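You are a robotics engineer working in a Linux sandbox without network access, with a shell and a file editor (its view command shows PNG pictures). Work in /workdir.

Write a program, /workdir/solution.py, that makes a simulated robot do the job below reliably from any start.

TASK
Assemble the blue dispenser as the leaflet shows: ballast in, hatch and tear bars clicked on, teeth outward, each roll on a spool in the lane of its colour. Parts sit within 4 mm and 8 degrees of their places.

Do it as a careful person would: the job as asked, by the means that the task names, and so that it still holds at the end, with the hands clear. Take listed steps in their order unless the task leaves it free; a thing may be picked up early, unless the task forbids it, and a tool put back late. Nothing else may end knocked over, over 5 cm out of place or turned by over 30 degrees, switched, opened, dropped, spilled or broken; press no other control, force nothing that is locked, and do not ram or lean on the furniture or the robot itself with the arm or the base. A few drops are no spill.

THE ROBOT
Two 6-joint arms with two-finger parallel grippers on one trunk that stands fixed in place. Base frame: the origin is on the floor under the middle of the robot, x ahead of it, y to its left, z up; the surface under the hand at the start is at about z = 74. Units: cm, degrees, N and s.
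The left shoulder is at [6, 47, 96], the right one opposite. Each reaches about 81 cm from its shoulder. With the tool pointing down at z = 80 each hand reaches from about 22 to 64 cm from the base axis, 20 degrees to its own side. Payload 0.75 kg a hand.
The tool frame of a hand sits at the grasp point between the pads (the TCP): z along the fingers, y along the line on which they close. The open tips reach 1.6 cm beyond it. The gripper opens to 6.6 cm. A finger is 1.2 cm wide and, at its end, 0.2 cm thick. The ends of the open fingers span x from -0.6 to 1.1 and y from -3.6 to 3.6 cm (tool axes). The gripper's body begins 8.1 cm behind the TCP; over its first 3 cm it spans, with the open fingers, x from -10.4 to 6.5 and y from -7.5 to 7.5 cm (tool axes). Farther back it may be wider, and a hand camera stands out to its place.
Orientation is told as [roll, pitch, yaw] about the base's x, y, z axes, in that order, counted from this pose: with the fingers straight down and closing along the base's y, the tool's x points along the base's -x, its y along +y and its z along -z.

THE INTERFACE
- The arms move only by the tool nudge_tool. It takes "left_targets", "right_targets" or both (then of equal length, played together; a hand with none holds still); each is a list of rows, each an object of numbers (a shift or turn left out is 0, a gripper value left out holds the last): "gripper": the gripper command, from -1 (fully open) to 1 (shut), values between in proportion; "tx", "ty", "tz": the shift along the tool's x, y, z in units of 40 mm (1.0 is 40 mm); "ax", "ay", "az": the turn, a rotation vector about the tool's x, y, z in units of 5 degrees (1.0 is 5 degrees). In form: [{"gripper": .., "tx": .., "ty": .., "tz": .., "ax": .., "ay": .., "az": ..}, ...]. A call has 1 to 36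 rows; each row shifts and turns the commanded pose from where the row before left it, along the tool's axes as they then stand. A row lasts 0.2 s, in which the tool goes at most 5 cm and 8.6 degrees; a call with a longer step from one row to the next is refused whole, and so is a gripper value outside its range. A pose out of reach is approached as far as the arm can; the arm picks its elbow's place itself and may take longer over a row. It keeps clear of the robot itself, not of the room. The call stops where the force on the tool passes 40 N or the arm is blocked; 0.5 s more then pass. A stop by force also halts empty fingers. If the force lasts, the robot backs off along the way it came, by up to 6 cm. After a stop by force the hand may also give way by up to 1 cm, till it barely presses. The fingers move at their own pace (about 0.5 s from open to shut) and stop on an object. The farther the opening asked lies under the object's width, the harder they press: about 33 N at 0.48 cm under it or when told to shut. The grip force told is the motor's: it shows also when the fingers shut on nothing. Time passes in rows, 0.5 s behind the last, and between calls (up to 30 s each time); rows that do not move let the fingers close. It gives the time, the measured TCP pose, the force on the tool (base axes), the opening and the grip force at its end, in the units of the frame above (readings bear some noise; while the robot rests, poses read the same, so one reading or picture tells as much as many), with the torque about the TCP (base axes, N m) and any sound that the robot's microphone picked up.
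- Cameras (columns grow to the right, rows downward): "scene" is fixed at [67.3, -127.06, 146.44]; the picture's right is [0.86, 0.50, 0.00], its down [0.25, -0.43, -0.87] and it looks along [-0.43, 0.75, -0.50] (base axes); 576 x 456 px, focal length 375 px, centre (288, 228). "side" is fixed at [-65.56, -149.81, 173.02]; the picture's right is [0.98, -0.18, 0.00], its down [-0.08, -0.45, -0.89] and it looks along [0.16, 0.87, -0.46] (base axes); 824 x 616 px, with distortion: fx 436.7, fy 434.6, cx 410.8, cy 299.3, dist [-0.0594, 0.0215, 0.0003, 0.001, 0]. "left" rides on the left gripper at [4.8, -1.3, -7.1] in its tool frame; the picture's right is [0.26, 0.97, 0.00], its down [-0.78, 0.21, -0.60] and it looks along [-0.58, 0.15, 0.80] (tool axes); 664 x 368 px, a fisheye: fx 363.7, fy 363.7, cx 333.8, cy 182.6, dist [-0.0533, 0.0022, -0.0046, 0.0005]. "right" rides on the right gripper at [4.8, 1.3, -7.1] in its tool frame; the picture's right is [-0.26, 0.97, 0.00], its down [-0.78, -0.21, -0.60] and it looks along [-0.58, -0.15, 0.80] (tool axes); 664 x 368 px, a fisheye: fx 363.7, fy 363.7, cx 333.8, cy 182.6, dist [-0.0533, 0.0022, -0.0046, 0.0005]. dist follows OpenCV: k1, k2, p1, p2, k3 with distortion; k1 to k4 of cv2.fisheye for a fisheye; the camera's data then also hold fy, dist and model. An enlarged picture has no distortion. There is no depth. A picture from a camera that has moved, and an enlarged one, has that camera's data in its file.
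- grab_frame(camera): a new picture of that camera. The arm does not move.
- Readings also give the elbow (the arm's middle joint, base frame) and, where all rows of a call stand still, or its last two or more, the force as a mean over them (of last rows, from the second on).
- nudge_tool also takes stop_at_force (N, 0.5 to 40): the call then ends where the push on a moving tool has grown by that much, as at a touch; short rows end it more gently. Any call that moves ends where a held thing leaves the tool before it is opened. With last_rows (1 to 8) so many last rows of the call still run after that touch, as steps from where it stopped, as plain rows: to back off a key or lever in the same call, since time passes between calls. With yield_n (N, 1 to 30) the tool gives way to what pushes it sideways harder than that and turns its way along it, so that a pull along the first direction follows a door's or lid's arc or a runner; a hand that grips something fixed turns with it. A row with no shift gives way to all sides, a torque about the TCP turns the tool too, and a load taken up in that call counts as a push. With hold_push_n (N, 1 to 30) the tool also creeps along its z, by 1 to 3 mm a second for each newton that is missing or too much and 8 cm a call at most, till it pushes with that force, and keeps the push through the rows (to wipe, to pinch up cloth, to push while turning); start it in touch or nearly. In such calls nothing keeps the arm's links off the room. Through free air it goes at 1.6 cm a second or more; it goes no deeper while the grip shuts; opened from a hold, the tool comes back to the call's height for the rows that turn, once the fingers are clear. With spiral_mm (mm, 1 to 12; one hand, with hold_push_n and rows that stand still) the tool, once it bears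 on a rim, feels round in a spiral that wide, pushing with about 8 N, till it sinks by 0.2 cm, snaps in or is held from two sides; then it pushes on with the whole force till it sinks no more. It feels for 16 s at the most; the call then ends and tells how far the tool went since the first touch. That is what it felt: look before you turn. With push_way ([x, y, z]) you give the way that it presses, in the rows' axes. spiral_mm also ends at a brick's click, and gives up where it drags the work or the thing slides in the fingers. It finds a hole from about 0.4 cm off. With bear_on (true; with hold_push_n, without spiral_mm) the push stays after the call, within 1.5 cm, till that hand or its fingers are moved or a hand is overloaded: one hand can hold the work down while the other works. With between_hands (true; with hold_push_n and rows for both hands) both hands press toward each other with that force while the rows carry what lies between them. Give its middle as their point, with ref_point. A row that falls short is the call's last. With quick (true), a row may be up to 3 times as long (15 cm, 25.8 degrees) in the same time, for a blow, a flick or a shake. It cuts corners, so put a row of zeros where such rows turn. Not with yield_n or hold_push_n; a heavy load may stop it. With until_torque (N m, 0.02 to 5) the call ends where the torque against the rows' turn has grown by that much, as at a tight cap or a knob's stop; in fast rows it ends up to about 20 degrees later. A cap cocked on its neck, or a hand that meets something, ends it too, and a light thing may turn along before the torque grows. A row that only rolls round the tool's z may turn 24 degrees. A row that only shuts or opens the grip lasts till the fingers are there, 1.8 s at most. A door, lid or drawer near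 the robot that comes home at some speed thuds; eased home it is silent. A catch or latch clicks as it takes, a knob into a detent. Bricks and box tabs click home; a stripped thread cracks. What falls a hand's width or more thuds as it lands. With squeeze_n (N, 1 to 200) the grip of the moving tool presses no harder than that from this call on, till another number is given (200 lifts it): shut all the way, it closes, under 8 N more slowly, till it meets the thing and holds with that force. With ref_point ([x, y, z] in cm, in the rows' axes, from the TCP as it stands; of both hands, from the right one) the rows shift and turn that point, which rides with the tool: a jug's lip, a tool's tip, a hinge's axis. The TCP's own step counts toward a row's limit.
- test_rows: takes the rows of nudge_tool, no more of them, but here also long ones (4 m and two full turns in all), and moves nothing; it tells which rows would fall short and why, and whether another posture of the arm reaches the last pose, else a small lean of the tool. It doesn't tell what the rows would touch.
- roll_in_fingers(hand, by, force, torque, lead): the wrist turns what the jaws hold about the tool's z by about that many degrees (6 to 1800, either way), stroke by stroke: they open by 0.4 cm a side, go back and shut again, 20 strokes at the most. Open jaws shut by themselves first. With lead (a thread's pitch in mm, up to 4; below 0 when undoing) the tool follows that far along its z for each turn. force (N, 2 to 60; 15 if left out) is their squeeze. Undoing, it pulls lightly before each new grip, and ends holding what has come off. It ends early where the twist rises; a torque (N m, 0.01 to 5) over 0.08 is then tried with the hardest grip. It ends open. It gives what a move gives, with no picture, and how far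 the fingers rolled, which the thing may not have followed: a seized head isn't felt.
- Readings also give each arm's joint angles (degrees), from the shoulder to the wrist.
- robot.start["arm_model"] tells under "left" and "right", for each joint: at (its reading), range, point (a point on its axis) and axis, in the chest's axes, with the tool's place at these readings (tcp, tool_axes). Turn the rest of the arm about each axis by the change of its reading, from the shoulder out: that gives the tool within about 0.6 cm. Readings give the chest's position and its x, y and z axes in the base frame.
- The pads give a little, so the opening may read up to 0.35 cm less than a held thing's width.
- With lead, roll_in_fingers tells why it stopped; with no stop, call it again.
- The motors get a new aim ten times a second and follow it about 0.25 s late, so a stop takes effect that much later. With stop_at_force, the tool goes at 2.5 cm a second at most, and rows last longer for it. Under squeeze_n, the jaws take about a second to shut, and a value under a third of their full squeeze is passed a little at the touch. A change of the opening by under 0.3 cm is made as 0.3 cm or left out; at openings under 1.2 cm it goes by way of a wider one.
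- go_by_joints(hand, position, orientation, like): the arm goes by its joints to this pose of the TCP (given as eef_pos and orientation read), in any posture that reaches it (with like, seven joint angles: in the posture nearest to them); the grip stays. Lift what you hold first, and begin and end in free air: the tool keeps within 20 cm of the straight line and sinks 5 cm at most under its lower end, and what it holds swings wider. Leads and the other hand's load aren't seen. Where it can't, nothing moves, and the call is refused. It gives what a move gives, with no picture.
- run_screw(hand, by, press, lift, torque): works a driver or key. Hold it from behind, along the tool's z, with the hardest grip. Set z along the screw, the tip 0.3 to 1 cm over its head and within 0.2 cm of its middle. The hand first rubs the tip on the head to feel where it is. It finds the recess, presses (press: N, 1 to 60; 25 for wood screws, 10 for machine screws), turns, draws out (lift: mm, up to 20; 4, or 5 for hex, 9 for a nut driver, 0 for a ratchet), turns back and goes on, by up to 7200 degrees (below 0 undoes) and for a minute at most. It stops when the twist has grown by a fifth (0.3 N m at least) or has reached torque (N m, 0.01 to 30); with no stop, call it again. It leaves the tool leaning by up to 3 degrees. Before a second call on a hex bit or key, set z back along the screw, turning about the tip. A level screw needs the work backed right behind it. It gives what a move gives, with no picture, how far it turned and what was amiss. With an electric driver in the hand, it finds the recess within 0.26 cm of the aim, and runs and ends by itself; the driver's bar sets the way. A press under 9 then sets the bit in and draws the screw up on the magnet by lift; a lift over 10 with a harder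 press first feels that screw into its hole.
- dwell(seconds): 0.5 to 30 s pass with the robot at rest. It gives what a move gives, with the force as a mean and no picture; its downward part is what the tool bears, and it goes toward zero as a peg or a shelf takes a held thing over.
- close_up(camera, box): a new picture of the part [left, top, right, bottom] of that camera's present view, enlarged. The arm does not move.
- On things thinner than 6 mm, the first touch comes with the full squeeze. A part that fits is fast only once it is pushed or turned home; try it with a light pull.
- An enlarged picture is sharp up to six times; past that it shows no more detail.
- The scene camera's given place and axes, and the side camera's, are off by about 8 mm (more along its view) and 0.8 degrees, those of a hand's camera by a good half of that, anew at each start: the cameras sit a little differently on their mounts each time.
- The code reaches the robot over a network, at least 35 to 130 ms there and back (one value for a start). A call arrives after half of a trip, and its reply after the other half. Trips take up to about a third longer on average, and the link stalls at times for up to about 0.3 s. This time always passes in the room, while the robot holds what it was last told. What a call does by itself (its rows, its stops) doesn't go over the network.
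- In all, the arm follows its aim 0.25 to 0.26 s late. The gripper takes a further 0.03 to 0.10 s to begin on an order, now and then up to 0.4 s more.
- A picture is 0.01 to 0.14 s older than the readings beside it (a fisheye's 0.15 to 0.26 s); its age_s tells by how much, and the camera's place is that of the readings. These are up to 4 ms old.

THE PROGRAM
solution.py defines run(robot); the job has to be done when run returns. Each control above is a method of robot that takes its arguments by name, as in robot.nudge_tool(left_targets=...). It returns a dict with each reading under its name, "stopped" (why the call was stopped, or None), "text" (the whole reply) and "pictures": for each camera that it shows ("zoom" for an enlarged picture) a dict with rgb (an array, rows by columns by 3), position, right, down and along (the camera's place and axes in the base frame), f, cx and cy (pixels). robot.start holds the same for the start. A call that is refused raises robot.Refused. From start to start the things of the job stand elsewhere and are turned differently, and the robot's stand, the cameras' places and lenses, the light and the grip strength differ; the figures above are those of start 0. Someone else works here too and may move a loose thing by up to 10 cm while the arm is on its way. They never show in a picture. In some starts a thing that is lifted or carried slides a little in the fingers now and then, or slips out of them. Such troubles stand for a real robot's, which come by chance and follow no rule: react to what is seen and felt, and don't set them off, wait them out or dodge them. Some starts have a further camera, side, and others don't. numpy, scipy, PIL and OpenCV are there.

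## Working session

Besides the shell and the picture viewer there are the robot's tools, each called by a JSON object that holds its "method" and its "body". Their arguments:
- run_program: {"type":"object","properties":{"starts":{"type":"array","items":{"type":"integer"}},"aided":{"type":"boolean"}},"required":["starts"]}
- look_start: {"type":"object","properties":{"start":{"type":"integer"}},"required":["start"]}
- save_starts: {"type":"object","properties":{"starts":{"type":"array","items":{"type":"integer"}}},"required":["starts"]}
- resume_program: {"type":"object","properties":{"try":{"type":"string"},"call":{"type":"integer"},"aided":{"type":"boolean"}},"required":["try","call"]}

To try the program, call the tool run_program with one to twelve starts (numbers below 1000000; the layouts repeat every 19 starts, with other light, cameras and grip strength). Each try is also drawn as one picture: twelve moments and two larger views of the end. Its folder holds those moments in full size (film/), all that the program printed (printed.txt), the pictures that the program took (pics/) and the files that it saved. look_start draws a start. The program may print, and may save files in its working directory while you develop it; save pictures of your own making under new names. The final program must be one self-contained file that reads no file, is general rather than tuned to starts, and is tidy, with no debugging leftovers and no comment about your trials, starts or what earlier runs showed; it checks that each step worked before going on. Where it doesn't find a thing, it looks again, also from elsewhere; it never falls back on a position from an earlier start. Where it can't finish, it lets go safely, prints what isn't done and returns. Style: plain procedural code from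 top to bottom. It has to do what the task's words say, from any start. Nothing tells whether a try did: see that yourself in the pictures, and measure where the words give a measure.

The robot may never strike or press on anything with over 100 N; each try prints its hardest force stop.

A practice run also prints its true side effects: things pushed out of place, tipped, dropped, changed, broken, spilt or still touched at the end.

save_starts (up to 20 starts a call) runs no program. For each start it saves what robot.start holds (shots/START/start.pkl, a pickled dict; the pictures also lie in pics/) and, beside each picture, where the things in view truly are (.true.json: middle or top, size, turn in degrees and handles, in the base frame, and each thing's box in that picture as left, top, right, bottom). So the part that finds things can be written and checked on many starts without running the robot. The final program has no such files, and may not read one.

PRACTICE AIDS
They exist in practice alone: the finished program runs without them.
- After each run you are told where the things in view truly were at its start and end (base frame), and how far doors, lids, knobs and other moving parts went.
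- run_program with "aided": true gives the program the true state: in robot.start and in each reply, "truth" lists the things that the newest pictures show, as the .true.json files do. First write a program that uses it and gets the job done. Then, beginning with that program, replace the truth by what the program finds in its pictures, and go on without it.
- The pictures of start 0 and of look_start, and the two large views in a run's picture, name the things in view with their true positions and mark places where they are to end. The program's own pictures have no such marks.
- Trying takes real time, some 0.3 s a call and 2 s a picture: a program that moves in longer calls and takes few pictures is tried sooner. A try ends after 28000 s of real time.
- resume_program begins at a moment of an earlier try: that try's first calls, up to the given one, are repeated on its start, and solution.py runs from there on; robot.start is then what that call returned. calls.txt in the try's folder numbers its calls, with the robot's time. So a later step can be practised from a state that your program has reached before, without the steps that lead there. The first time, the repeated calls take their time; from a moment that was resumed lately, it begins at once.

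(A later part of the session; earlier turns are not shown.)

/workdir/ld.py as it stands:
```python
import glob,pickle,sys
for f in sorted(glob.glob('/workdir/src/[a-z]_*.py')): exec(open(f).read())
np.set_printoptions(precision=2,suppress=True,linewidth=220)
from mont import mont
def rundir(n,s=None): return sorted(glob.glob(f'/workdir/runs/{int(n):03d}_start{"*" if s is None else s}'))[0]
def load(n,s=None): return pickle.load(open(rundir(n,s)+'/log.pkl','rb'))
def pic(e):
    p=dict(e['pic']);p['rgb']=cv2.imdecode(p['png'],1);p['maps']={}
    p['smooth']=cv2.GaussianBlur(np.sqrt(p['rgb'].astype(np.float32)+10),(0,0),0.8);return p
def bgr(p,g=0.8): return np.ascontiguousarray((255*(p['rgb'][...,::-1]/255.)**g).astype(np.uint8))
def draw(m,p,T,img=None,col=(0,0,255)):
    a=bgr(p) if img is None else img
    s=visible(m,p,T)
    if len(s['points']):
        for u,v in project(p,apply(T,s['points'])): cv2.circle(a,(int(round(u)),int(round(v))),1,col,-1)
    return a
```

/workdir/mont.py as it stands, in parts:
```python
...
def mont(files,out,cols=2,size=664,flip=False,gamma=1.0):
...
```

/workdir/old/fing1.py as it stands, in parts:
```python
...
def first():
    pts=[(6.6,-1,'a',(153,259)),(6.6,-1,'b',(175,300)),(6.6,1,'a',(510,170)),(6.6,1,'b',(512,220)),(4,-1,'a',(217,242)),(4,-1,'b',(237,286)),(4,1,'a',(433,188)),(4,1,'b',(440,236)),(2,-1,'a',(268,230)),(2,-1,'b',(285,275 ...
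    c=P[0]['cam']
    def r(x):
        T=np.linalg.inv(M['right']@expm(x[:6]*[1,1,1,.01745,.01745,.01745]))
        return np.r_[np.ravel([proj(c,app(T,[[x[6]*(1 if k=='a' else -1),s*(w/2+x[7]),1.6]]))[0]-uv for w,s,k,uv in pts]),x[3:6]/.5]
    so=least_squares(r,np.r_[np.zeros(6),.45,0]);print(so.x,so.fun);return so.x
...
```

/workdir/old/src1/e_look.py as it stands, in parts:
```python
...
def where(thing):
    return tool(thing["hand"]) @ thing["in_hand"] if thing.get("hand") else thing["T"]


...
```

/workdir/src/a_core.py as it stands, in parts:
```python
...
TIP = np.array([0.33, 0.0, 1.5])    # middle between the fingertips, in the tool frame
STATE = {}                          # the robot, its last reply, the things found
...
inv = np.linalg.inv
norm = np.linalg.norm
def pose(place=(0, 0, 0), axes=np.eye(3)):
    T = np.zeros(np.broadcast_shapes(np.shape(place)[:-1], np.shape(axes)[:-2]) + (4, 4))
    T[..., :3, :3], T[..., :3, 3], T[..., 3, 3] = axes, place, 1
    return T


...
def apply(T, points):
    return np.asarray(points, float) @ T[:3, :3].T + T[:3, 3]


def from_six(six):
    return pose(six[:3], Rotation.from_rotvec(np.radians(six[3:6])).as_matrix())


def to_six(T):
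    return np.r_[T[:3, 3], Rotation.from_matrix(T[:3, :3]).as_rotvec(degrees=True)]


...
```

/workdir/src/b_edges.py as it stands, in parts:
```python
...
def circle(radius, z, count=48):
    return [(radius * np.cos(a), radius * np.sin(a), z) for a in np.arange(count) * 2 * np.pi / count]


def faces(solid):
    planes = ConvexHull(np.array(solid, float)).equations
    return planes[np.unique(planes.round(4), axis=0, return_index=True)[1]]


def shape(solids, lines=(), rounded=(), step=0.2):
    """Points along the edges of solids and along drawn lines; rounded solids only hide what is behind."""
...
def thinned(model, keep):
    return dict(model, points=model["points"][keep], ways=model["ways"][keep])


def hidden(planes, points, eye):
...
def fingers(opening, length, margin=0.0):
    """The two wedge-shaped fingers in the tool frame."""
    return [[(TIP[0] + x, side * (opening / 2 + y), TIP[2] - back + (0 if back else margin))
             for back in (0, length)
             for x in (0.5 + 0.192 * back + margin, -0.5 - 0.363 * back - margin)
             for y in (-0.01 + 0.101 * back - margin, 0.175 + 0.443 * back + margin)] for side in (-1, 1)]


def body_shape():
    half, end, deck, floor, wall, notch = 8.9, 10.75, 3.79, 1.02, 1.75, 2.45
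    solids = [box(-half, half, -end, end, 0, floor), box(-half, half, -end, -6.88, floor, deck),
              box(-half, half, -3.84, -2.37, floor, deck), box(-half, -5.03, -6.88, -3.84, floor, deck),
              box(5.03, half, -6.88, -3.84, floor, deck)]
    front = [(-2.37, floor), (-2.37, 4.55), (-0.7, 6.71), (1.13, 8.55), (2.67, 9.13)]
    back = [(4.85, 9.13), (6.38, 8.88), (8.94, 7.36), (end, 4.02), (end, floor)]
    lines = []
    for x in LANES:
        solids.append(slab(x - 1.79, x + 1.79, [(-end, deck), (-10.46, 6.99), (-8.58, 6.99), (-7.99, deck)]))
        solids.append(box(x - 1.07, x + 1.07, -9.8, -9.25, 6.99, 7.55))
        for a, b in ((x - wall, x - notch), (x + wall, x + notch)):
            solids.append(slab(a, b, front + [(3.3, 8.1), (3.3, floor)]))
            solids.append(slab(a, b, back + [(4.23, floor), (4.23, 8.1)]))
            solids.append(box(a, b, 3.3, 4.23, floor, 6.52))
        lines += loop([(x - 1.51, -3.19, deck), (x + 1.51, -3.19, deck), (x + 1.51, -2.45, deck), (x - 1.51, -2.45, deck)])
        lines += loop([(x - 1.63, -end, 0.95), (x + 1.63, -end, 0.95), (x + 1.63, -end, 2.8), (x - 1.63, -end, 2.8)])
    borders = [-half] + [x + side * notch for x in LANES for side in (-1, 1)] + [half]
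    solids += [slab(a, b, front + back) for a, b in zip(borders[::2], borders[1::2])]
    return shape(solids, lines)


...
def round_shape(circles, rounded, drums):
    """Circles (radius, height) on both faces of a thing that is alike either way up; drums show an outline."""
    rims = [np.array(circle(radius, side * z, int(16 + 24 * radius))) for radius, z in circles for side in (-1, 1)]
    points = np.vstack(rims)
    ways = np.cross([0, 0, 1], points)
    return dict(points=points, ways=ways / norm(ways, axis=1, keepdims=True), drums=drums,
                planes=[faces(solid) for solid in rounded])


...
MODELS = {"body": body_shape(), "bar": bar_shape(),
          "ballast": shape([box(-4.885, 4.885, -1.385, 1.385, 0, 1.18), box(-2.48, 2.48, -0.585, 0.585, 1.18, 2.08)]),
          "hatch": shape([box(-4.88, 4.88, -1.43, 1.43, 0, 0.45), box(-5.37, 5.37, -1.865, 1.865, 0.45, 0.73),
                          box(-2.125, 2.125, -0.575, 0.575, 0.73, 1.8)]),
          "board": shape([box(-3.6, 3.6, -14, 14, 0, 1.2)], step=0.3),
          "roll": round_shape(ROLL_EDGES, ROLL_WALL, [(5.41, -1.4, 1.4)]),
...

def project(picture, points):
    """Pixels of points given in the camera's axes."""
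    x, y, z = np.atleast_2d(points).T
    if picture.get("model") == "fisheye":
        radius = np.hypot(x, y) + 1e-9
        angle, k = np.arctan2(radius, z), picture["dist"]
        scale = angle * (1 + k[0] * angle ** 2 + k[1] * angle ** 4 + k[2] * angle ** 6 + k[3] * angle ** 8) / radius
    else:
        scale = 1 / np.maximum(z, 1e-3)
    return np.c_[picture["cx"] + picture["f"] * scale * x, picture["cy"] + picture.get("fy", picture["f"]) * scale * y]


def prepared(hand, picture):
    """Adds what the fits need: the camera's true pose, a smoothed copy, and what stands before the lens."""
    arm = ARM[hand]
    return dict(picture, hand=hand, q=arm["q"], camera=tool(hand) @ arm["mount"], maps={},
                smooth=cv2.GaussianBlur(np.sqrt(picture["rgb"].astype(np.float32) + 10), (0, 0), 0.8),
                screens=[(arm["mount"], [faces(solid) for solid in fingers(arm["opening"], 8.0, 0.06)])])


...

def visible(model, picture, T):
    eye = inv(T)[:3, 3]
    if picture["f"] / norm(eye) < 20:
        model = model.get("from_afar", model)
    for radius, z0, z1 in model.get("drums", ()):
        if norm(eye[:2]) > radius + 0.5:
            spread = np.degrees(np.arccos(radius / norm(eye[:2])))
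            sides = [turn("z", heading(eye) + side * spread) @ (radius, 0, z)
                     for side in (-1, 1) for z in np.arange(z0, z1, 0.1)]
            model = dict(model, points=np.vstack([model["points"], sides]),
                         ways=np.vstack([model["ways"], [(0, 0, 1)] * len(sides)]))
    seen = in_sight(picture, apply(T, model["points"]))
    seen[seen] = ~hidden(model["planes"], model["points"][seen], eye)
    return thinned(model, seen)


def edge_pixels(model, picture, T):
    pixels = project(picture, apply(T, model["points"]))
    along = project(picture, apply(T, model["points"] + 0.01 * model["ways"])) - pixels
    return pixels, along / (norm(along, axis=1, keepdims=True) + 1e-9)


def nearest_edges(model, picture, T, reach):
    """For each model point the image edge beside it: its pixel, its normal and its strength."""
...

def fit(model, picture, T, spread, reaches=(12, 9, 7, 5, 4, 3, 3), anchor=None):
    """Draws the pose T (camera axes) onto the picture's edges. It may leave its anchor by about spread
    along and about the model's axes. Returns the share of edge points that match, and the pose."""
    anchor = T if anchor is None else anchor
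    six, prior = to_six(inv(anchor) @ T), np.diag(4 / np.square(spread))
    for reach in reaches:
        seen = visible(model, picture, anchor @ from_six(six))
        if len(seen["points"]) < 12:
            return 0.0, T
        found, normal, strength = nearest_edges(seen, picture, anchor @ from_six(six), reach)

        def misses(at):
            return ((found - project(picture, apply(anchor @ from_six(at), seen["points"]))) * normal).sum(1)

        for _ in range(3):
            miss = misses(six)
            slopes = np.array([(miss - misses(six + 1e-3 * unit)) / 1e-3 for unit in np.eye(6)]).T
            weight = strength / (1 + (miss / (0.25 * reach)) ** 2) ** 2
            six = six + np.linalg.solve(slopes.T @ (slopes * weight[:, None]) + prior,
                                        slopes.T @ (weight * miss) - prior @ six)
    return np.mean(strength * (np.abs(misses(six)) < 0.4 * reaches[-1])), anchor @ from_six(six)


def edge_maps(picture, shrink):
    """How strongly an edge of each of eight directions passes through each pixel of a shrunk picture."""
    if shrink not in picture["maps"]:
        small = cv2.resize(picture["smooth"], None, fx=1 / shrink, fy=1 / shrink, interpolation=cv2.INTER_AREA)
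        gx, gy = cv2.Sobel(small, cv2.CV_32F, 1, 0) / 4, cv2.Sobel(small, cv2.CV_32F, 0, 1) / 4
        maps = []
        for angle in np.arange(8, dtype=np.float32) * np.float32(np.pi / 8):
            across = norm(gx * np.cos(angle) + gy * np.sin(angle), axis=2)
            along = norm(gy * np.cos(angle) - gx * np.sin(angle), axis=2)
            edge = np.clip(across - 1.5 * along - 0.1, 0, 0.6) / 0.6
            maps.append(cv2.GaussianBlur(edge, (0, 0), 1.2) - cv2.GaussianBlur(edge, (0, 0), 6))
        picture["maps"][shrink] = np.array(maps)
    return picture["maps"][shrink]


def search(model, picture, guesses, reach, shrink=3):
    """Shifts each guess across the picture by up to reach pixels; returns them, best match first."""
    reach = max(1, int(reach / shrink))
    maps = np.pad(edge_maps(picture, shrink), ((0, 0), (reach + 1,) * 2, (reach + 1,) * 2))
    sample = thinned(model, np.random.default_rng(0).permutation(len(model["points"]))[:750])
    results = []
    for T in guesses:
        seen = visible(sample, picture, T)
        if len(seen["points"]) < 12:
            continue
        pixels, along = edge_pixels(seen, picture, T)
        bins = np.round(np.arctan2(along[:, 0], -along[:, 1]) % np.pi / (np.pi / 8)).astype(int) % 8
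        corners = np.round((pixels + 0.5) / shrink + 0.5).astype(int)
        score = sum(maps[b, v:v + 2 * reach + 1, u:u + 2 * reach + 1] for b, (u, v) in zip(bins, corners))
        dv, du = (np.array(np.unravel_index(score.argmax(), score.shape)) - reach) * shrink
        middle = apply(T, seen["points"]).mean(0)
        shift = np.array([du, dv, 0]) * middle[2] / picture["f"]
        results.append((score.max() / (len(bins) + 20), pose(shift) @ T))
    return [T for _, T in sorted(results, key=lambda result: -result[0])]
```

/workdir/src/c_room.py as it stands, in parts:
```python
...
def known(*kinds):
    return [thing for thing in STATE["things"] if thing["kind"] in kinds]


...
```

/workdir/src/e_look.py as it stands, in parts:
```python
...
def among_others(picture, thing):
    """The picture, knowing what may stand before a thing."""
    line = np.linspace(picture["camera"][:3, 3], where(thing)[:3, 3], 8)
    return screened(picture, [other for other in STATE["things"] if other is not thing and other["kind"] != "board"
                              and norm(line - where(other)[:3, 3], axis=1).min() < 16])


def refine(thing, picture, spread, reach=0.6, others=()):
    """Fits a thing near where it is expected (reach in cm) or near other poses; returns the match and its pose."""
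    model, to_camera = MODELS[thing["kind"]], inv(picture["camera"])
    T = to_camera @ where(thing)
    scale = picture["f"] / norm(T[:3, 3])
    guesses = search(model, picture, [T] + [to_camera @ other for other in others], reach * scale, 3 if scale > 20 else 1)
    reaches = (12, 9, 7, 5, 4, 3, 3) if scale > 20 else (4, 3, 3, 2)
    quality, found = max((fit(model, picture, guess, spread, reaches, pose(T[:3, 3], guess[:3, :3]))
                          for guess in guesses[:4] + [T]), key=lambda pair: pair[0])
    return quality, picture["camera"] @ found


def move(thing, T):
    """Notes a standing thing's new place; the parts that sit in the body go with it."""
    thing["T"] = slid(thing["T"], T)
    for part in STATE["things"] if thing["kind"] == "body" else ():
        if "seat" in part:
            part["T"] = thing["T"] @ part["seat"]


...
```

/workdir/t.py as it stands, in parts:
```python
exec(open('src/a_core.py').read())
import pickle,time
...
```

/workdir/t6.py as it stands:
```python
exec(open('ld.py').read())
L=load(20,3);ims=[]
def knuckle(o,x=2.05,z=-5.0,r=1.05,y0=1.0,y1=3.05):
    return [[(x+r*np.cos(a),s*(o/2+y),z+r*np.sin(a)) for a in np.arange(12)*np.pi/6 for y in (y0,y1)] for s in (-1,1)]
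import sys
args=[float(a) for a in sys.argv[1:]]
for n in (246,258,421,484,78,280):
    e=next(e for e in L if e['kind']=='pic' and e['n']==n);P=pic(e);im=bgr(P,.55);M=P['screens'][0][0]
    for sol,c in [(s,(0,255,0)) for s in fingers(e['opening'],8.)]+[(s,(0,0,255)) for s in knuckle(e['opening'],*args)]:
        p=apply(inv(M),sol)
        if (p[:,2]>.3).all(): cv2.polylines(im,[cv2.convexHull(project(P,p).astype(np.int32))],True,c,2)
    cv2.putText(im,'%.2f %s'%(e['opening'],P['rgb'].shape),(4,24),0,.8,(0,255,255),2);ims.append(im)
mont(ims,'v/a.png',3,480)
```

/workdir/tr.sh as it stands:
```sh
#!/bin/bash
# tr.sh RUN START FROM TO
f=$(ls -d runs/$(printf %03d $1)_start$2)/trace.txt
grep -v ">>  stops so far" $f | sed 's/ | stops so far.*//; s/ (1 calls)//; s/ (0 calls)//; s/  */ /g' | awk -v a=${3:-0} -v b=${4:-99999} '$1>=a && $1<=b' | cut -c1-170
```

View /workdir/v/a.png

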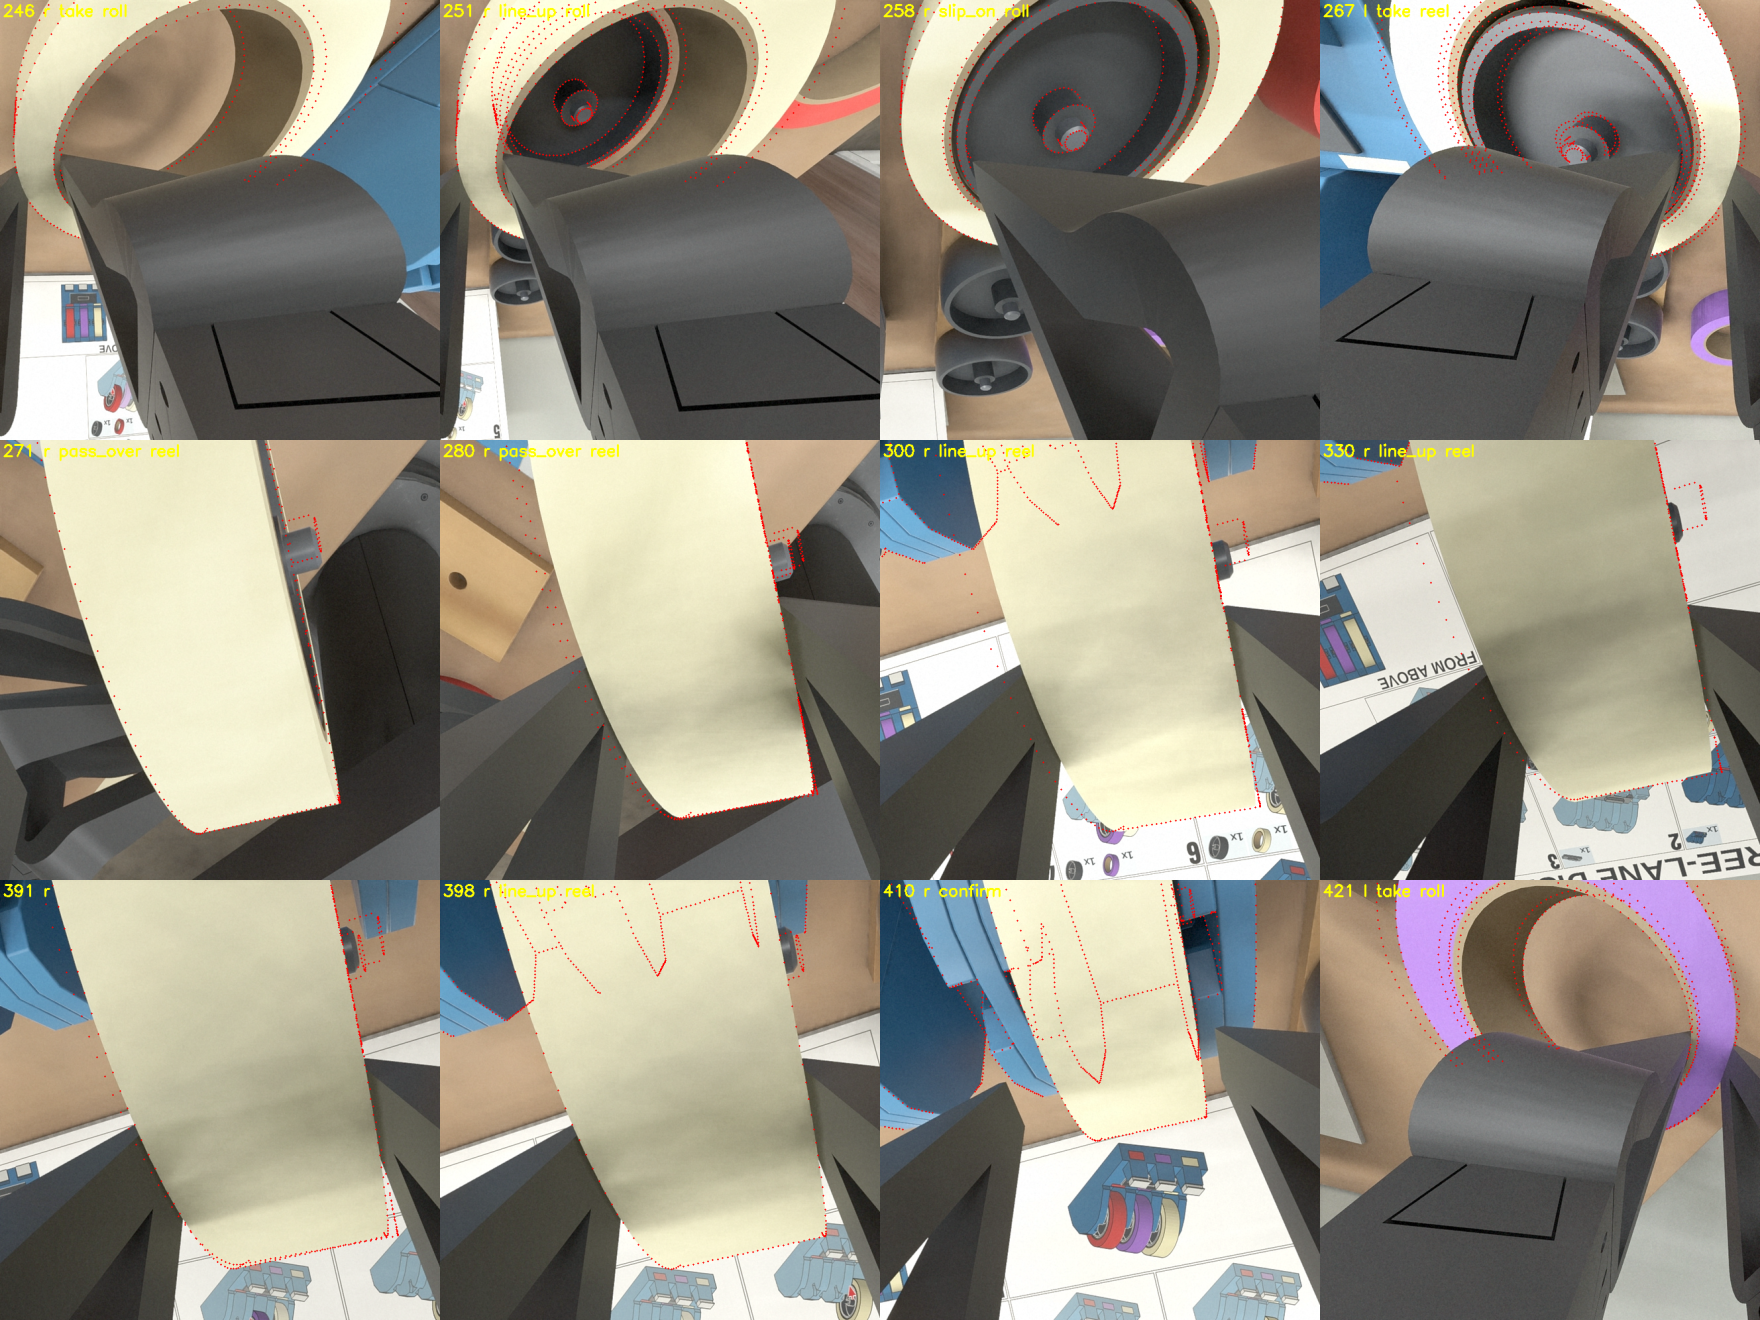

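```bash
cd /workdir && cp -r src old/src_020 && python3 - <<'EOF'
import re
p='src/b_edges.py'; s=open(p).read()
s=s.replace('''    seen[seen] = ~hidden(model["planes"], model["points"][seen], eye)
    return thinned(model, seen)
''','''    seen[seen] = ~hidden(model["planes"], model["points"][seen], eye)
    model = thinned(model, seen)
    if not seen.any():
        return model
    pixels = project(picture, apply(T, model["points"]))
    spacing = np.clip(np.ptp(pixels, axis=0).max() / 70, 1, 7)
    return thinned(model, np.unique((pixels // spacing) @ (1, 1e4), return_index=True)[1])
''')
s=s.replace('''def visible(model, picture, T):
''','''def visible(model, picture, T):
    """The edge points that show in the picture, spread evenly over it."""
''')
s=s.replace("int(16 + 24 * radius)","int(16 + 40 * radius)")
a=s.index('def fit(model'); b=s.index('def edge_maps')
s=s[:a]+'''def fit(model, picture, T, spread, reaches=(12, 9, 7, 5, 4, 3, 3), frame=None, six=np.zeros(6)):
    """Draws the pose T (camera axes) onto the picture's edges. It may go by about spread along and about
    the axes of a frame, beginning at six. Returns the share of edge points that match, and the pose."""
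    frame = T if frame is None else frame
    within, prior = inv(frame) @ T, np.diag(4 / np.square(spread))
    for reach in reaches:
        seen = visible(model, picture, frame @ from_six(six) @ within)
        if len(seen["points"]) < 12:
            return 0.0, T
        found, normal, strength = nearest_edges(seen, picture, frame @ from_six(six) @ within, reach)

        def misses(at):
            return ((found - project(picture, apply(frame @ from_six(at) @ within, seen["points"]))) * normal).sum(-1)

        for _ in range(3):
            miss, *nudged = misses(six + 1e-3 * np.eye(7, 6, -1))
            slopes, weight = (miss - nudged).T / 1e-3, strength / (1 + (miss / (0.25 * reach)) ** 2) ** 2
            six = six + np.linalg.solve(slopes.T @ (slopes * weight[:, None]) + prior,
                                        slopes.T @ (weight * miss) - prior @ six)
    return np.mean(strength * (np.abs(misses(six)) < 0.4 * reaches[-1])), frame @ from_six(six) @ within


'''+s[b:]
a=s.index('def project'); b=s.index('def prepared')
s=s[:a]+'''def project(picture, points):
    """Pixels of points given in the camera's axes."""
    x, y, z = np.moveaxis(points, -1, 0)
    if picture.get("model") == "fisheye":
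        radius = np.hypot(x, y) + 1e-9
        angle = np.arctan2(radius, z)
        scale = angle * np.polyval([*picture["dist"][::-1], 1], angle * angle) / radius
    else:
        scale = 1 / np.maximum(z, 1e-3)
    return np.stack([picture["cx"] + picture["f"] * scale * x, picture["cy"] + picture.get("fy", picture["f"]) * scale * y], -1)


'''+s[b:]
s=s.replace("return pixels, along / (norm(along, axis=1, keepdims=True) + 1e-9)","return pixels, along / (norm(along, axis=-1, keepdims=True) + 1e-9)")
s=s.replace('''        bins = np.round(np.arctan2(along[:, 0], -along[:, 1]) % np.pi / (np.pi / 8)).astype(int) % 8
        corners = np.round((pixels + 0.5) / shrink + 0.5).astype(int)
''','''        bins, corners = directions(along), np.round((pixels + 0.5) / shrink + 0.5).astype(int)
''')
s=s.replace('''def search(model''','''def directions(along):
    return np.round(np.arctan2(along[..., 0], -along[..., 1]) / (np.pi / 8)).astype(int) % 8


def search(model''')
s+='''

def explore(model, picture, T, spread, frame):
    """Scatters poses round T and lets the best ones climb on to the picture's edges.
    Returns their shifts and turns in the frame, best match first."""
    random, seen = STATE["random"], visible(model, picture, T)
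    if len(seen["points"]) < 12:
        return np.zeros((1, 6))
    seen = thinned(seen, random.permutation(len(seen["points"]))[:130])
    size = np.ptp(project(picture, apply(T, seen["points"])), axis=0).max()

    def scores(sixes, coarseness):
        shrink = int(np.clip(coarseness * size / 500, 1, coarseness))
        maps = edge_maps(picture, shrink)
        pixels, along = edge_pixels(seen, picture, frame @ from_six(sixes.reshape(-1, 6)) @ inv(frame) @ T)
        at = (pixels / shrink).astype(int)
        u, v = np.moveaxis(at.clip(0, np.array(maps.shape[:0:-1]) - 1), -1, 0)
        return (maps[directions(along), v, u] * (u == at[..., 0]) * (v == at[..., 1])).sum(1).reshape(sixes.shape[:-1])

    sixes = random.normal(size=(1500, 6)) * spread * random.uniform(0, 1.6, (1500, 1))
    sixes = sixes[np.argsort(-scores(sixes, 10))]
    for keep, coarseness, step in ((20, 10, 0.3), (16, 6, 0.2), (12, 6, 0.12), (8, 3, 0.08), (6, 3, 0.04)):
        tries = sixes[:keep, None] + random.normal(size=(keep, 50, 6)) * spread * step * np.linspace(0, 1.3, 50)[:, None]
        marks = scores(tries, coarseness)
        sixes = tries[np.arange(keep), marks.argmax(1)][np.argsort(-marks.max(1))]
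    return sixes
'''
open(p,'w').write(s)
p='src/a_core.py'; s=open(p).read()
s=s.replace('''    return np.asarray(points, float) @ T[:3, :3].T + T[:3, 3]
''','''    """Points, moved by one pose or by each of many."""
    return np.asarray(points, float) @ np.swapaxes(T[..., :3, :3], -1, -2) + (T[:, None, :3, 3] if T.ndim > 2 else T[:3, 3])
''')
s=s.replace('''    return pose(six[:3], Rotation.from_rotvec(np.radians(six[3:6])).as_matrix())''','''    return pose(six[..., :3], Rotation.from_rotvec(np.radians(six[..., 3:])).as_matrix())''')
open(p,'w').write(s)
EOF
python3 t6.py 1.9 -5.0 0.9 0.9 2.7
```

```text
(no output)
```

View /workdir/v/a.png

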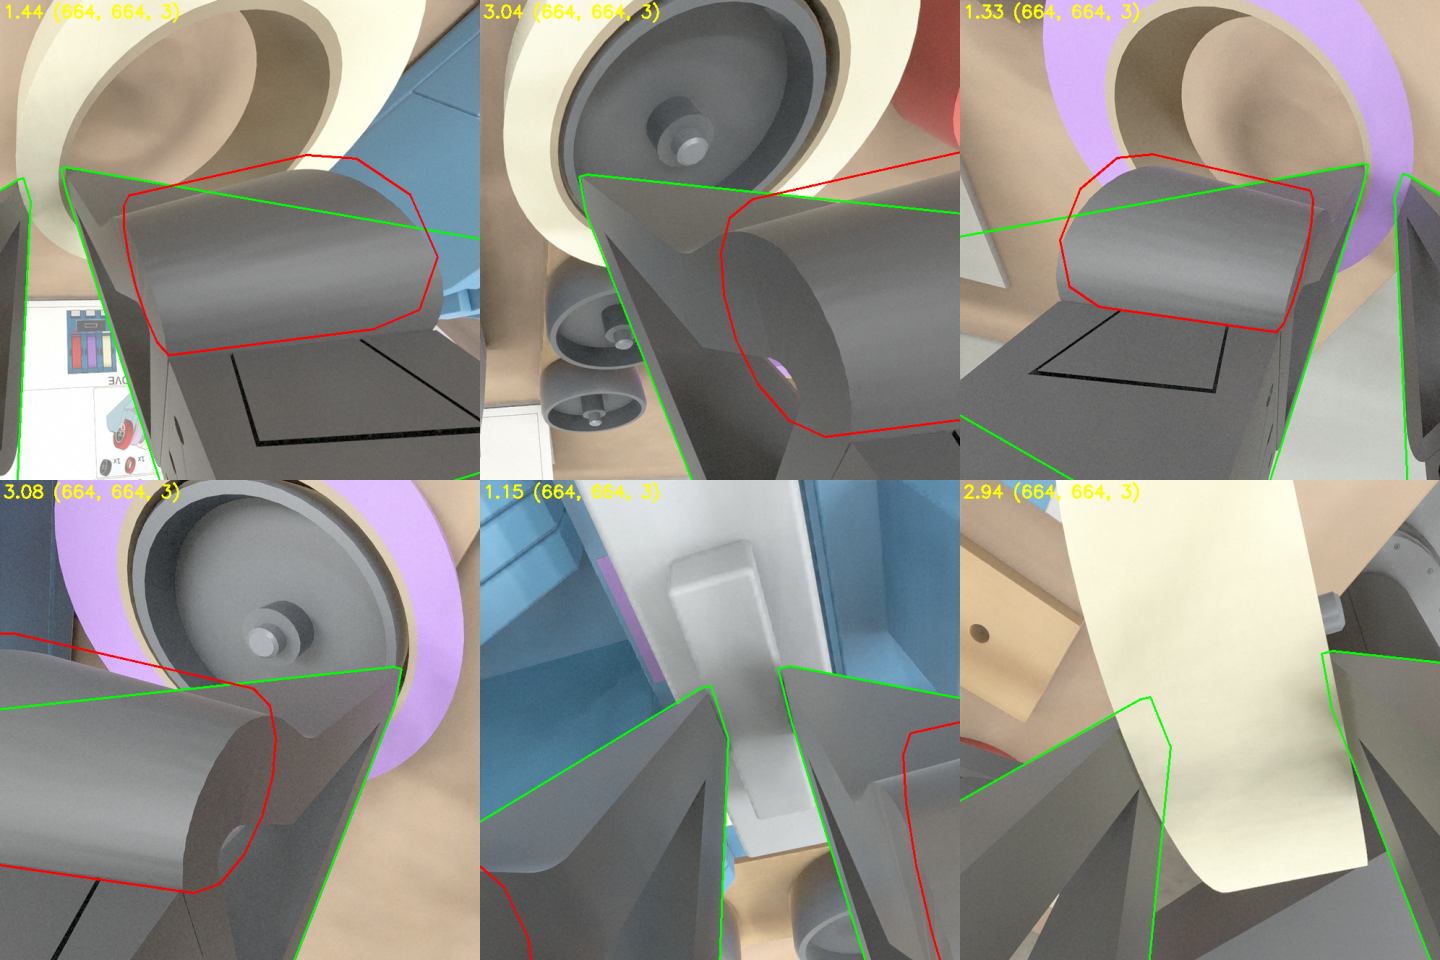

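```bash
cd /workdir && python3 - <<'EOF'
p='src/b_edges.py'; s=open(p).read()
s=s.replace('''def body_shape():''','''def knuckles(opening):
    """The round bosses on the fingers, close before the camera."""
    return [[(1.9 + x, side * (opening / 2 + y), z - 5.08) for x, z, _ in circle(0.88, 0, 12) for y in (0.95, 2.7)]
            for side in (-1, 1)]


def body_shape():''')
s=s.replace('''[faces(solid) for solid in fingers(arm["opening"], 8.0, 0.06)])])''','''[faces(solid) for solid in fingers(arm["opening"], 8.0, 0.06) + knuckles(arm["opening"])])])''')
open(p,'w').write(s)
p='src/e_look.py'; s=open(p).read()
a=s.index('def refine'); b=s.index('def move')
s=s[:a]+'''def refine(thing, picture, spread, frame=None):
    """Fits a thing that may have gone by about spread along and about the axes of a frame; returns the match and its pose."""
    model, to_camera = MODELS[thing["kind"]], inv(picture["camera"])
    T, frame = to_camera @ where(thing), to_camera @ (pose(where(thing)[:3, 3]) if frame is None else frame)
    reaches = (12, 9, 7, 5, 4, 3, 3) if picture["f"] / norm(T[:3, 3]) > 20 else (4, 3, 3, 2)
    starts = [*explore(model, picture, T, spread, frame)[:5:2], np.zeros(6)]
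    quality, found = max((fit(model, picture, T, spread, reaches, frame, six) for six in starts), key=lambda pair: pair[0])
    return quality, picture["camera"] @ found


'''+s[b:]
open(p,'w').write(s)
EOF
cat > tf.py <<'EOF'
exec(open('ld.py').read())
import time
STATE.update(random=np.random.default_rng(0))
L=load(20,3);ims=[]
want=[int(a) for a in sys.argv[1].split(',')]
for e in L:
    if e['kind']=='pic' and e['n'] in want:
        P=pic(e);h=P['hand'];M=P['screens'][0][0]
        P['screens']=[(M,[faces(s) for s in fingers(e['opening'],8.,.06)+knuckles(e['opening'])])]
        STATE['things']=[dict(kind=k,T=T,held=hh) for k,T,hh in e['things']]
        im=bgr(P,.75);done=set()
        for kind,T0,q0 in e['priors']:
            if kind in done: continue
            done.add(kind)
            t=min(known(kind),key=lambda t:norm((t['T']-T0)[:3,3]));t0=time.time()
            if t['held']==h: F=e['tool']@pose(TIP);q,T=refine(t,among_others(P,t),(.3,.06,.3,2.5,6,2.5),F)
            elif t['held']: F=pose(T0[:3,3]);q,T=refine(t,P,(.4,.4,.4,1.5,1.5,1.5))
            else: F=pose(T0[:3,3]);q,T=refine(t,among_others(P,t),(.5,.5,.12,.4,.4,5))
            print(e['n'],kind,'%.2f -> %.2f'%(max(qq for k,_,qq in e['priors'] if k==kind),q),to_six(inv(F)@T@inv(T0)@F),'%.1fs'%(time.time()-t0), (inv(e['tool'])@T)[:3,3] if t['held']==h else '',(inv(e['tool'])@T)[:3,2] if t['held']==h else '')
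            t['T']=T;draw(MODELS[kind],among_others(P,t),inv(P['camera'])@T,im)
        cv2.putText(im,str(e['n']),(4,24),0,.8,(0,255,255),2);ims.append(im)
mont(ims,'v/a.png',4,440)
EOF
python3 tf.py 246,251,258,267,271,280,300,330,391,398,421,484
```

```text
246 roll 0.47 -> 0.68 [-0.09 -0.04  0.23  1.15 -1.89  0.4 ] 0.2s [0.46 4.55 2.28] [-0.21  0.02 -0.98]
251 roll 0.54 -> 0.71 [-0.04 -0.02  0.07  1.03 -0.51  0.06] 0.4s [0.45 4.54 2.27] [-0.21  0.02 -0.98]
251 spool 0.82 -> 0.80 [ 0.02  0.03 -0.04 -0.11  0.12  0.  ] 0.8s  
258 reel 0.56 -> 0.55 [ 0.06  0.14  0.03  0.26  0.48 -0.02] 0.7s  
267 reel 0.50 -> 0.52 [-0.07  0.01  0.3   0.18 -0.48 -0.31] 0.6s [ 0.31 -4.27  2.28] [ 0.01  0.   -1.  ]
271 reel 0.44 -> 0.62 [ 0.11  0.41  0.03 -2.13  1.13  0.44] 0.3s  
280 reel 0.73 -> 0.88 [-0.08  0.13  0.41 -1.15 -2.92 -0.73] 0.4s [0.2  0.07 5.02] [-0.02 -1.    0.01]
300 reel 0.62 -> 0.55 [-0.24  0.04  0.63 -0.04 -6.53  0.38] 0.4s [0.3  0.3  5.34] [-0.01 -1.    0.06]
300 body 0.91 -> 0.88 [-0.01  0.02 -0.03  0.    0.14 -0.21] 0.2s  
330 reel 0.62 -> 0.48 [-0.12  0.01  0.37 -0.23 -5.    0.99] 0.3s [1.21 0.33 5.06] [-0.02 -1.    0.06]
330 body 1.00 -> 1.00 [ 0.06  0.   -0.    0.03  0.1  -0.11] 0.3s  
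391 reel 0.68 -> 0.48 [-0.05  0.01  0.18 -0.11 -2.67  0.35] 0.3s [1.43 0.34 5.3 ] [-0.01 -1.    0.06]
398 reel 0.68 -> 0.77 [ 0.    0.   -0.   -0.03  0.03  0.01] 0.3s [ 1.35 -0.02  5.39] [-0.   -1.   -0.01]
398 body 0.90 -> 0.95 [ 0.01  0.01  0.05  0.05  0.06 -0.09] 0.2s  
421 roll 0.47 -> 0.72 [-0.18 -0.07  0.16 -1.44 -2.06 -1.14] 0.3s [ 0.2  -4.48  2.32] [ 0.03 -0.03 -1.  ]
484 reel 0.25 -> 0.59 [-0.34 -0.39 -0.03  0.06  0.14 -0.  ] 0.7s  
```

View /workdir/v/a.png

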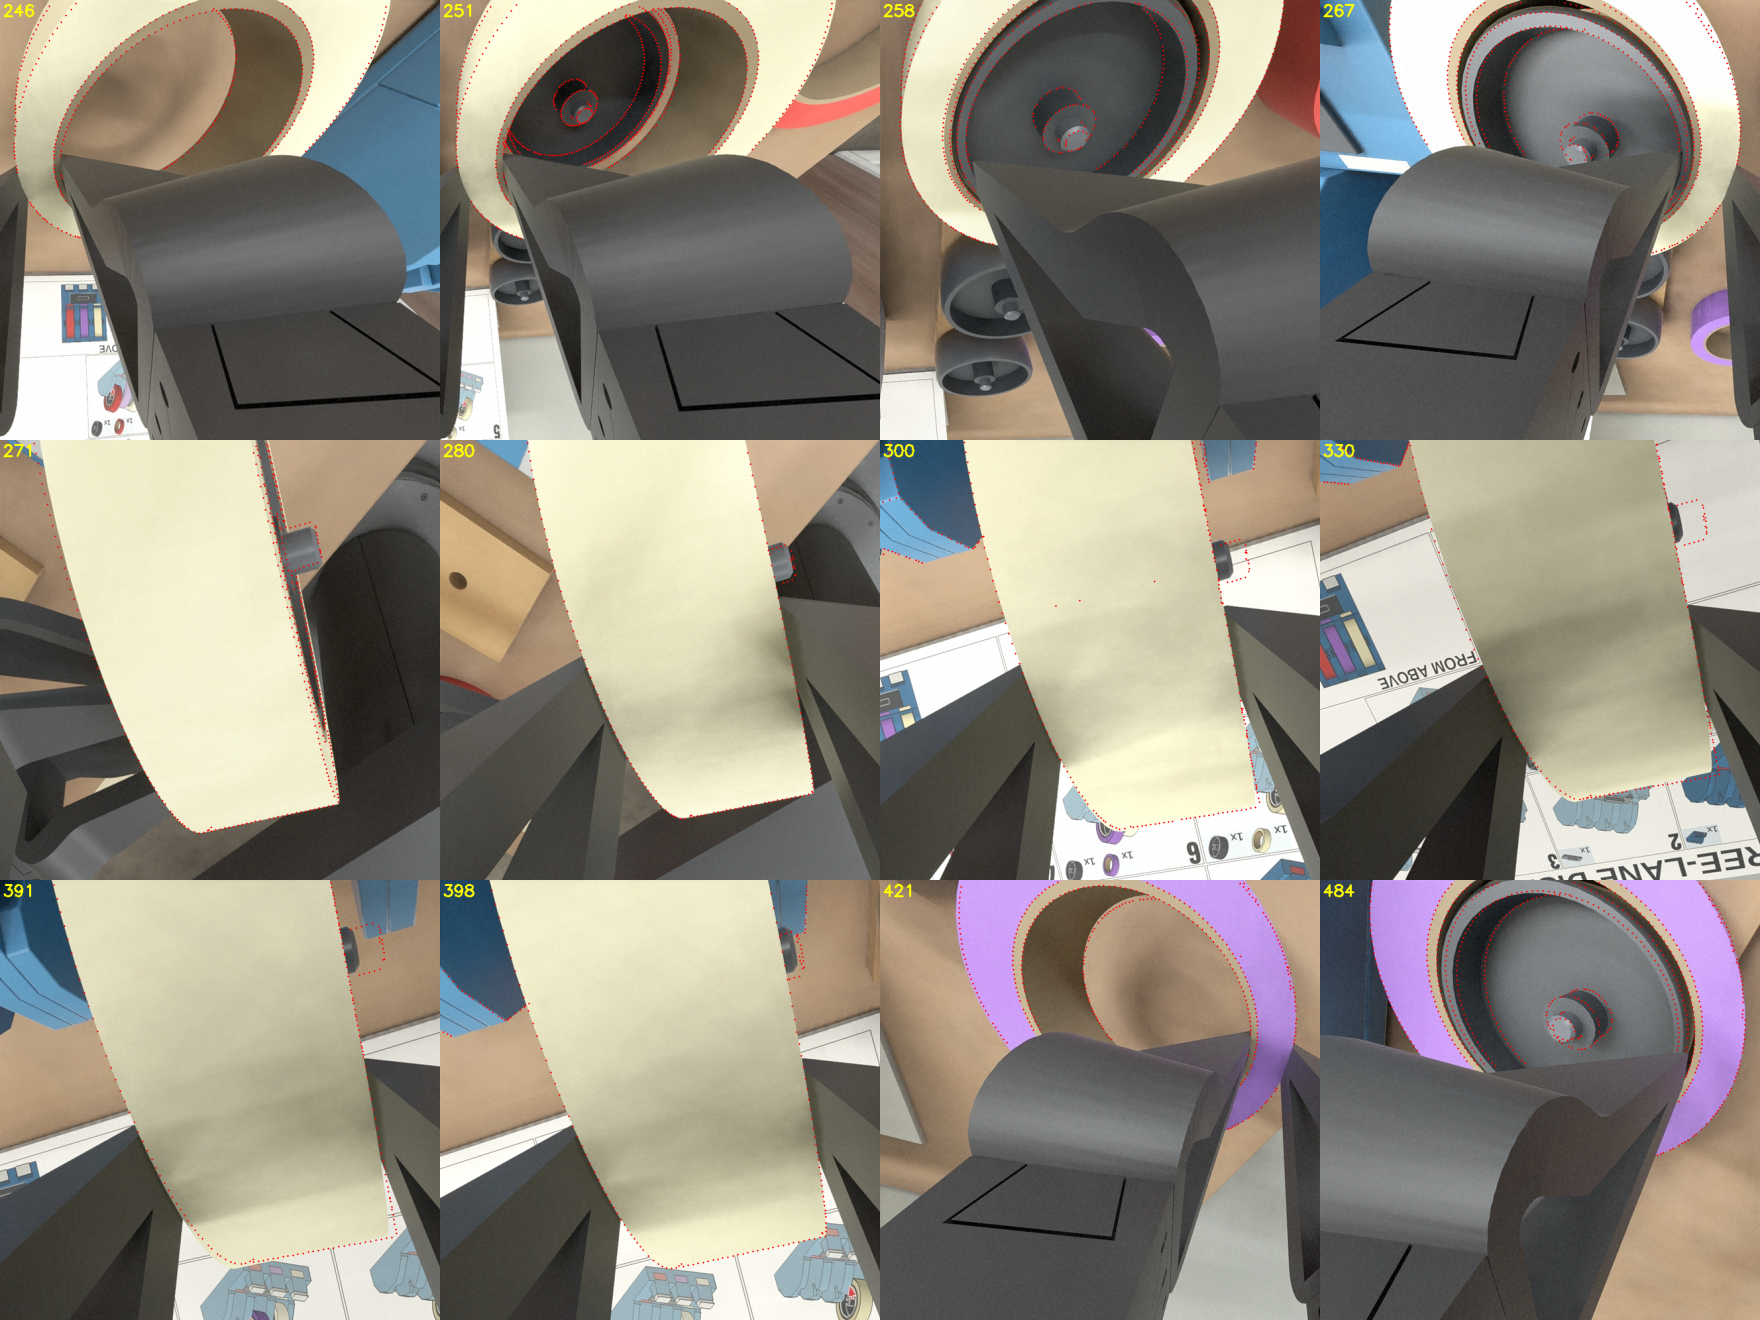

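```bash
cd /workdir && ./tr.sh 20 3 65 237 | grep -v " fit \|plan\|CHECK" | cut -c1-130
```

```text
 65 take_stock body[48,-9] roll[32,18] roll[51,-32] roll[57,21] spool[38,5] spool[57,9] spool[48,7] board[48,7] hatch[61,-50] ball
 65 ===== fit_ballast () real 111 clock 124.9
 65 take ballast (0.96 right w1.1/t14 0)
 66 >> stopped in row 18 (right hand): the force on the tool passed its limit at 40 N (the readings are from after the stop); the 
 71 settle 0.12 (3 calls)
 74 shut_on 1.15
 76 line_up ballast body [ 0. -5.4 1. ] 3.40
 78 see_seat [-0.1 0.25 4.74] ang 1.1
 87 settle 0.10 (7 calls)
 88 see_seat [ 0.2 -0. 3.45] ang 1.1
 94 settle 0.03 (4 calls)
 95 see_seat [-0.05 -0.03 3.33] ang 0.8
 96 press 4/17 [0.09 0. 1.95] ang 0.8 F [2.9, 0.4, 5.4]
 97 press 6/13 [0.15 0.02 1.29] ang 0.6 F [1.6, -1.8, 8.7]
 98 press 9/11 [0.15 0.06 1.29] ang 0.6 F [-1.1, -4.3, 11.0]
 99 press 1/8 [0.15 0.04 1.29] ang 0.7 F [0.0, -3.6, 2.9]
 101 line_up ballast body [ 0. -5.4 1. ] 3.40
 103 see_seat [-0.75 -0.59 5.72] ang 10.2
 111 settle 0.06 (6 calls)
 112 see_seat [0.06 0.02 3.43] ang 0.2
 113 press 4/18 [0.01 0.12 0.09] ang 0.2 F [0.4, -0.7, 8.0]
 114 press 1/8 [0.01 0.11 0.09] ang 0.2 F [0.4, 0.0, 4.0]
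 114 let_go ballast 0.50
 116 confirm right ballast body [ 0. -5.4 1. ] 0.30
 117 see_seat [-0. 0.11 0.03] ang 0.5
 117 ===== fit_hatch () real 183 clock 232.5
 117 take hatch (0.64 right w1.1/t0 1)
 120 settle 0.08
 123 shut_on 1.08
 125 line_up hatch body [ 0. -5.4 3.3] 0.90
 127 see_seat [0.21 0.16 3.01] ang 1.7
 130 settle 0.04
 131 see_seat [-0. -0.04 0.89] ang 0.5
 132 press 4/6 [0.01 0.05 0.27] ang 0.7 F [-1.0, 1.6, 11.3]
 133 >> heard: snap
 133 press 30/10 [0.01 0.09 0.08] ang 0.9 F [-11.0, -10.4, 33.3]
 134 press 1/10 [ 0.01 -0.02 0.1 ] ang 0.8 F [-6.7, -7.9, 0.7]
 134 let_go hatch 1.00
 136 confirm right hatch body [ 0. -5.4 3.3] 0.30
 137 see_seat [ 0.01 -0.02 0.09] ang 0.7
 137 ===== fit_bar () real 211 clock 268.7
 137 take bar (0.56 right w3.4/t14 0)
 139 take bar (0.47 right w3.4/t0 0)
 145 settle 0.02 (4 calls)
 148 shut_on 3.33
 150 line_up bar body [-5.6 -9.5 7. ] 1.00
 152 see_seat [0.05 0.19 2.61] ang 3.7
 160 settle 0.08 (6 calls)
 161 see_seat [-0.17 -0.02 0.96] ang 0.3
 171 settle 0.05 (8 calls)
 172 see_seat [ 0.11 -0.07 0.82] ang 0.2
 180 settle 0.08 (6 calls)
 181 see_seat [ 0.11 -0.01 0.89] ang 0.2
 182 press 4/6 [-0. 0.09 0.18] ang 0.7 F [1.7, 4.1, 8.2]
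 183 >> heard: snap
 183 press 30/10 [ 0.01 0.2 -0.26] ang 1.4 F [-1.5, -1.1, 34.8]
 184 press 1/10 [ 0.07 0.1 -0.26] ang 0.9 F [-5.6, -8.2, 4.0]
 184 let_go bar 1.00
 186 confirm right bar body [-5.6 -9.5 7. ] 0.30
 187 see_seat [ 0.03 0.11 -0.29] ang 1.0
 187 ===== fit_bar () real 281 clock 349.0
 187 take bar (0.59 right w3.4/t0 0)
 189 take bar (0.41 right w3.4/t0 0)
 194 settle 0.05 (3 calls)
 197 shut_on 3.36
 199 line_up bar body [ 5.6 -9.5 7. ] 1.00
 201 see_seat [-0.3 0.06 2.28] ang 3.7
 204 settle 0.06
 205 see_seat [-0.02 0.01 1.16] ang 0.3
 206 press 4/6 [-0.04 0.08 0.19] ang 0.4 F [1.1, 0.7, 10.4]
 207 >> heard: snap
 207 press 30/10 [-0.02 0.13 -0.13] ang 0.7 F [-6.4, -5.7, 33.4]
 208 >> heard: pop
 208 press 1/10 [0.03 0.04 0.03] ang 0.2 F [-1.2, -0.9, 1.4]
 208 let_go bar 1.00
 210 confirm right bar body [ 5.6 -9.5 7. ] 0.30
 211 see_seat [0.03 0.03 0.03] ang 0.3
 211 ===== fit_bar () real 317 clock 395.2
 211 take bar (2.61 right w3.4/t26 0)
 213 take bar (2.49 right w3.4/t26 0)
 217 settle 0.06 (2 calls)
 220 shut_on 3.33
 222 line_up bar body [ 0. -9.5 7. ] 1.00
 224 see_seat [-0.17 0.32 3.57] ang 2.2
 230 settle 0.07 (4 calls)
 231 see_seat [0. 0.04 1.15] ang 0.2
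 232 press 4/6 [-0.01 0.08 0.24] ang 0.4 F [5.0, 4.5, 8.4]
 233 >> heard: snap
 233 press 30/10 [ 0.02 0.17 -0.18] ang 0.9 F [-2.6, -6.1, 32.9]
 234 press 1/10 [ 0.02 0.12 -0.17] ang 0.9 F [-7.1, -5.9, 4.9]
 234 let_go bar 1.00
 236 confirm right bar body [ 0. -9.5 7. ] 0.30
 237 see_seat [ 0.01 0.07 -0.24] ang 1.0
 237 ===== fit_roll (0,) real 354 clock 439.7
 237 slip_on roll
 237 take roll (0.57 right w1.5/t14 22)
```

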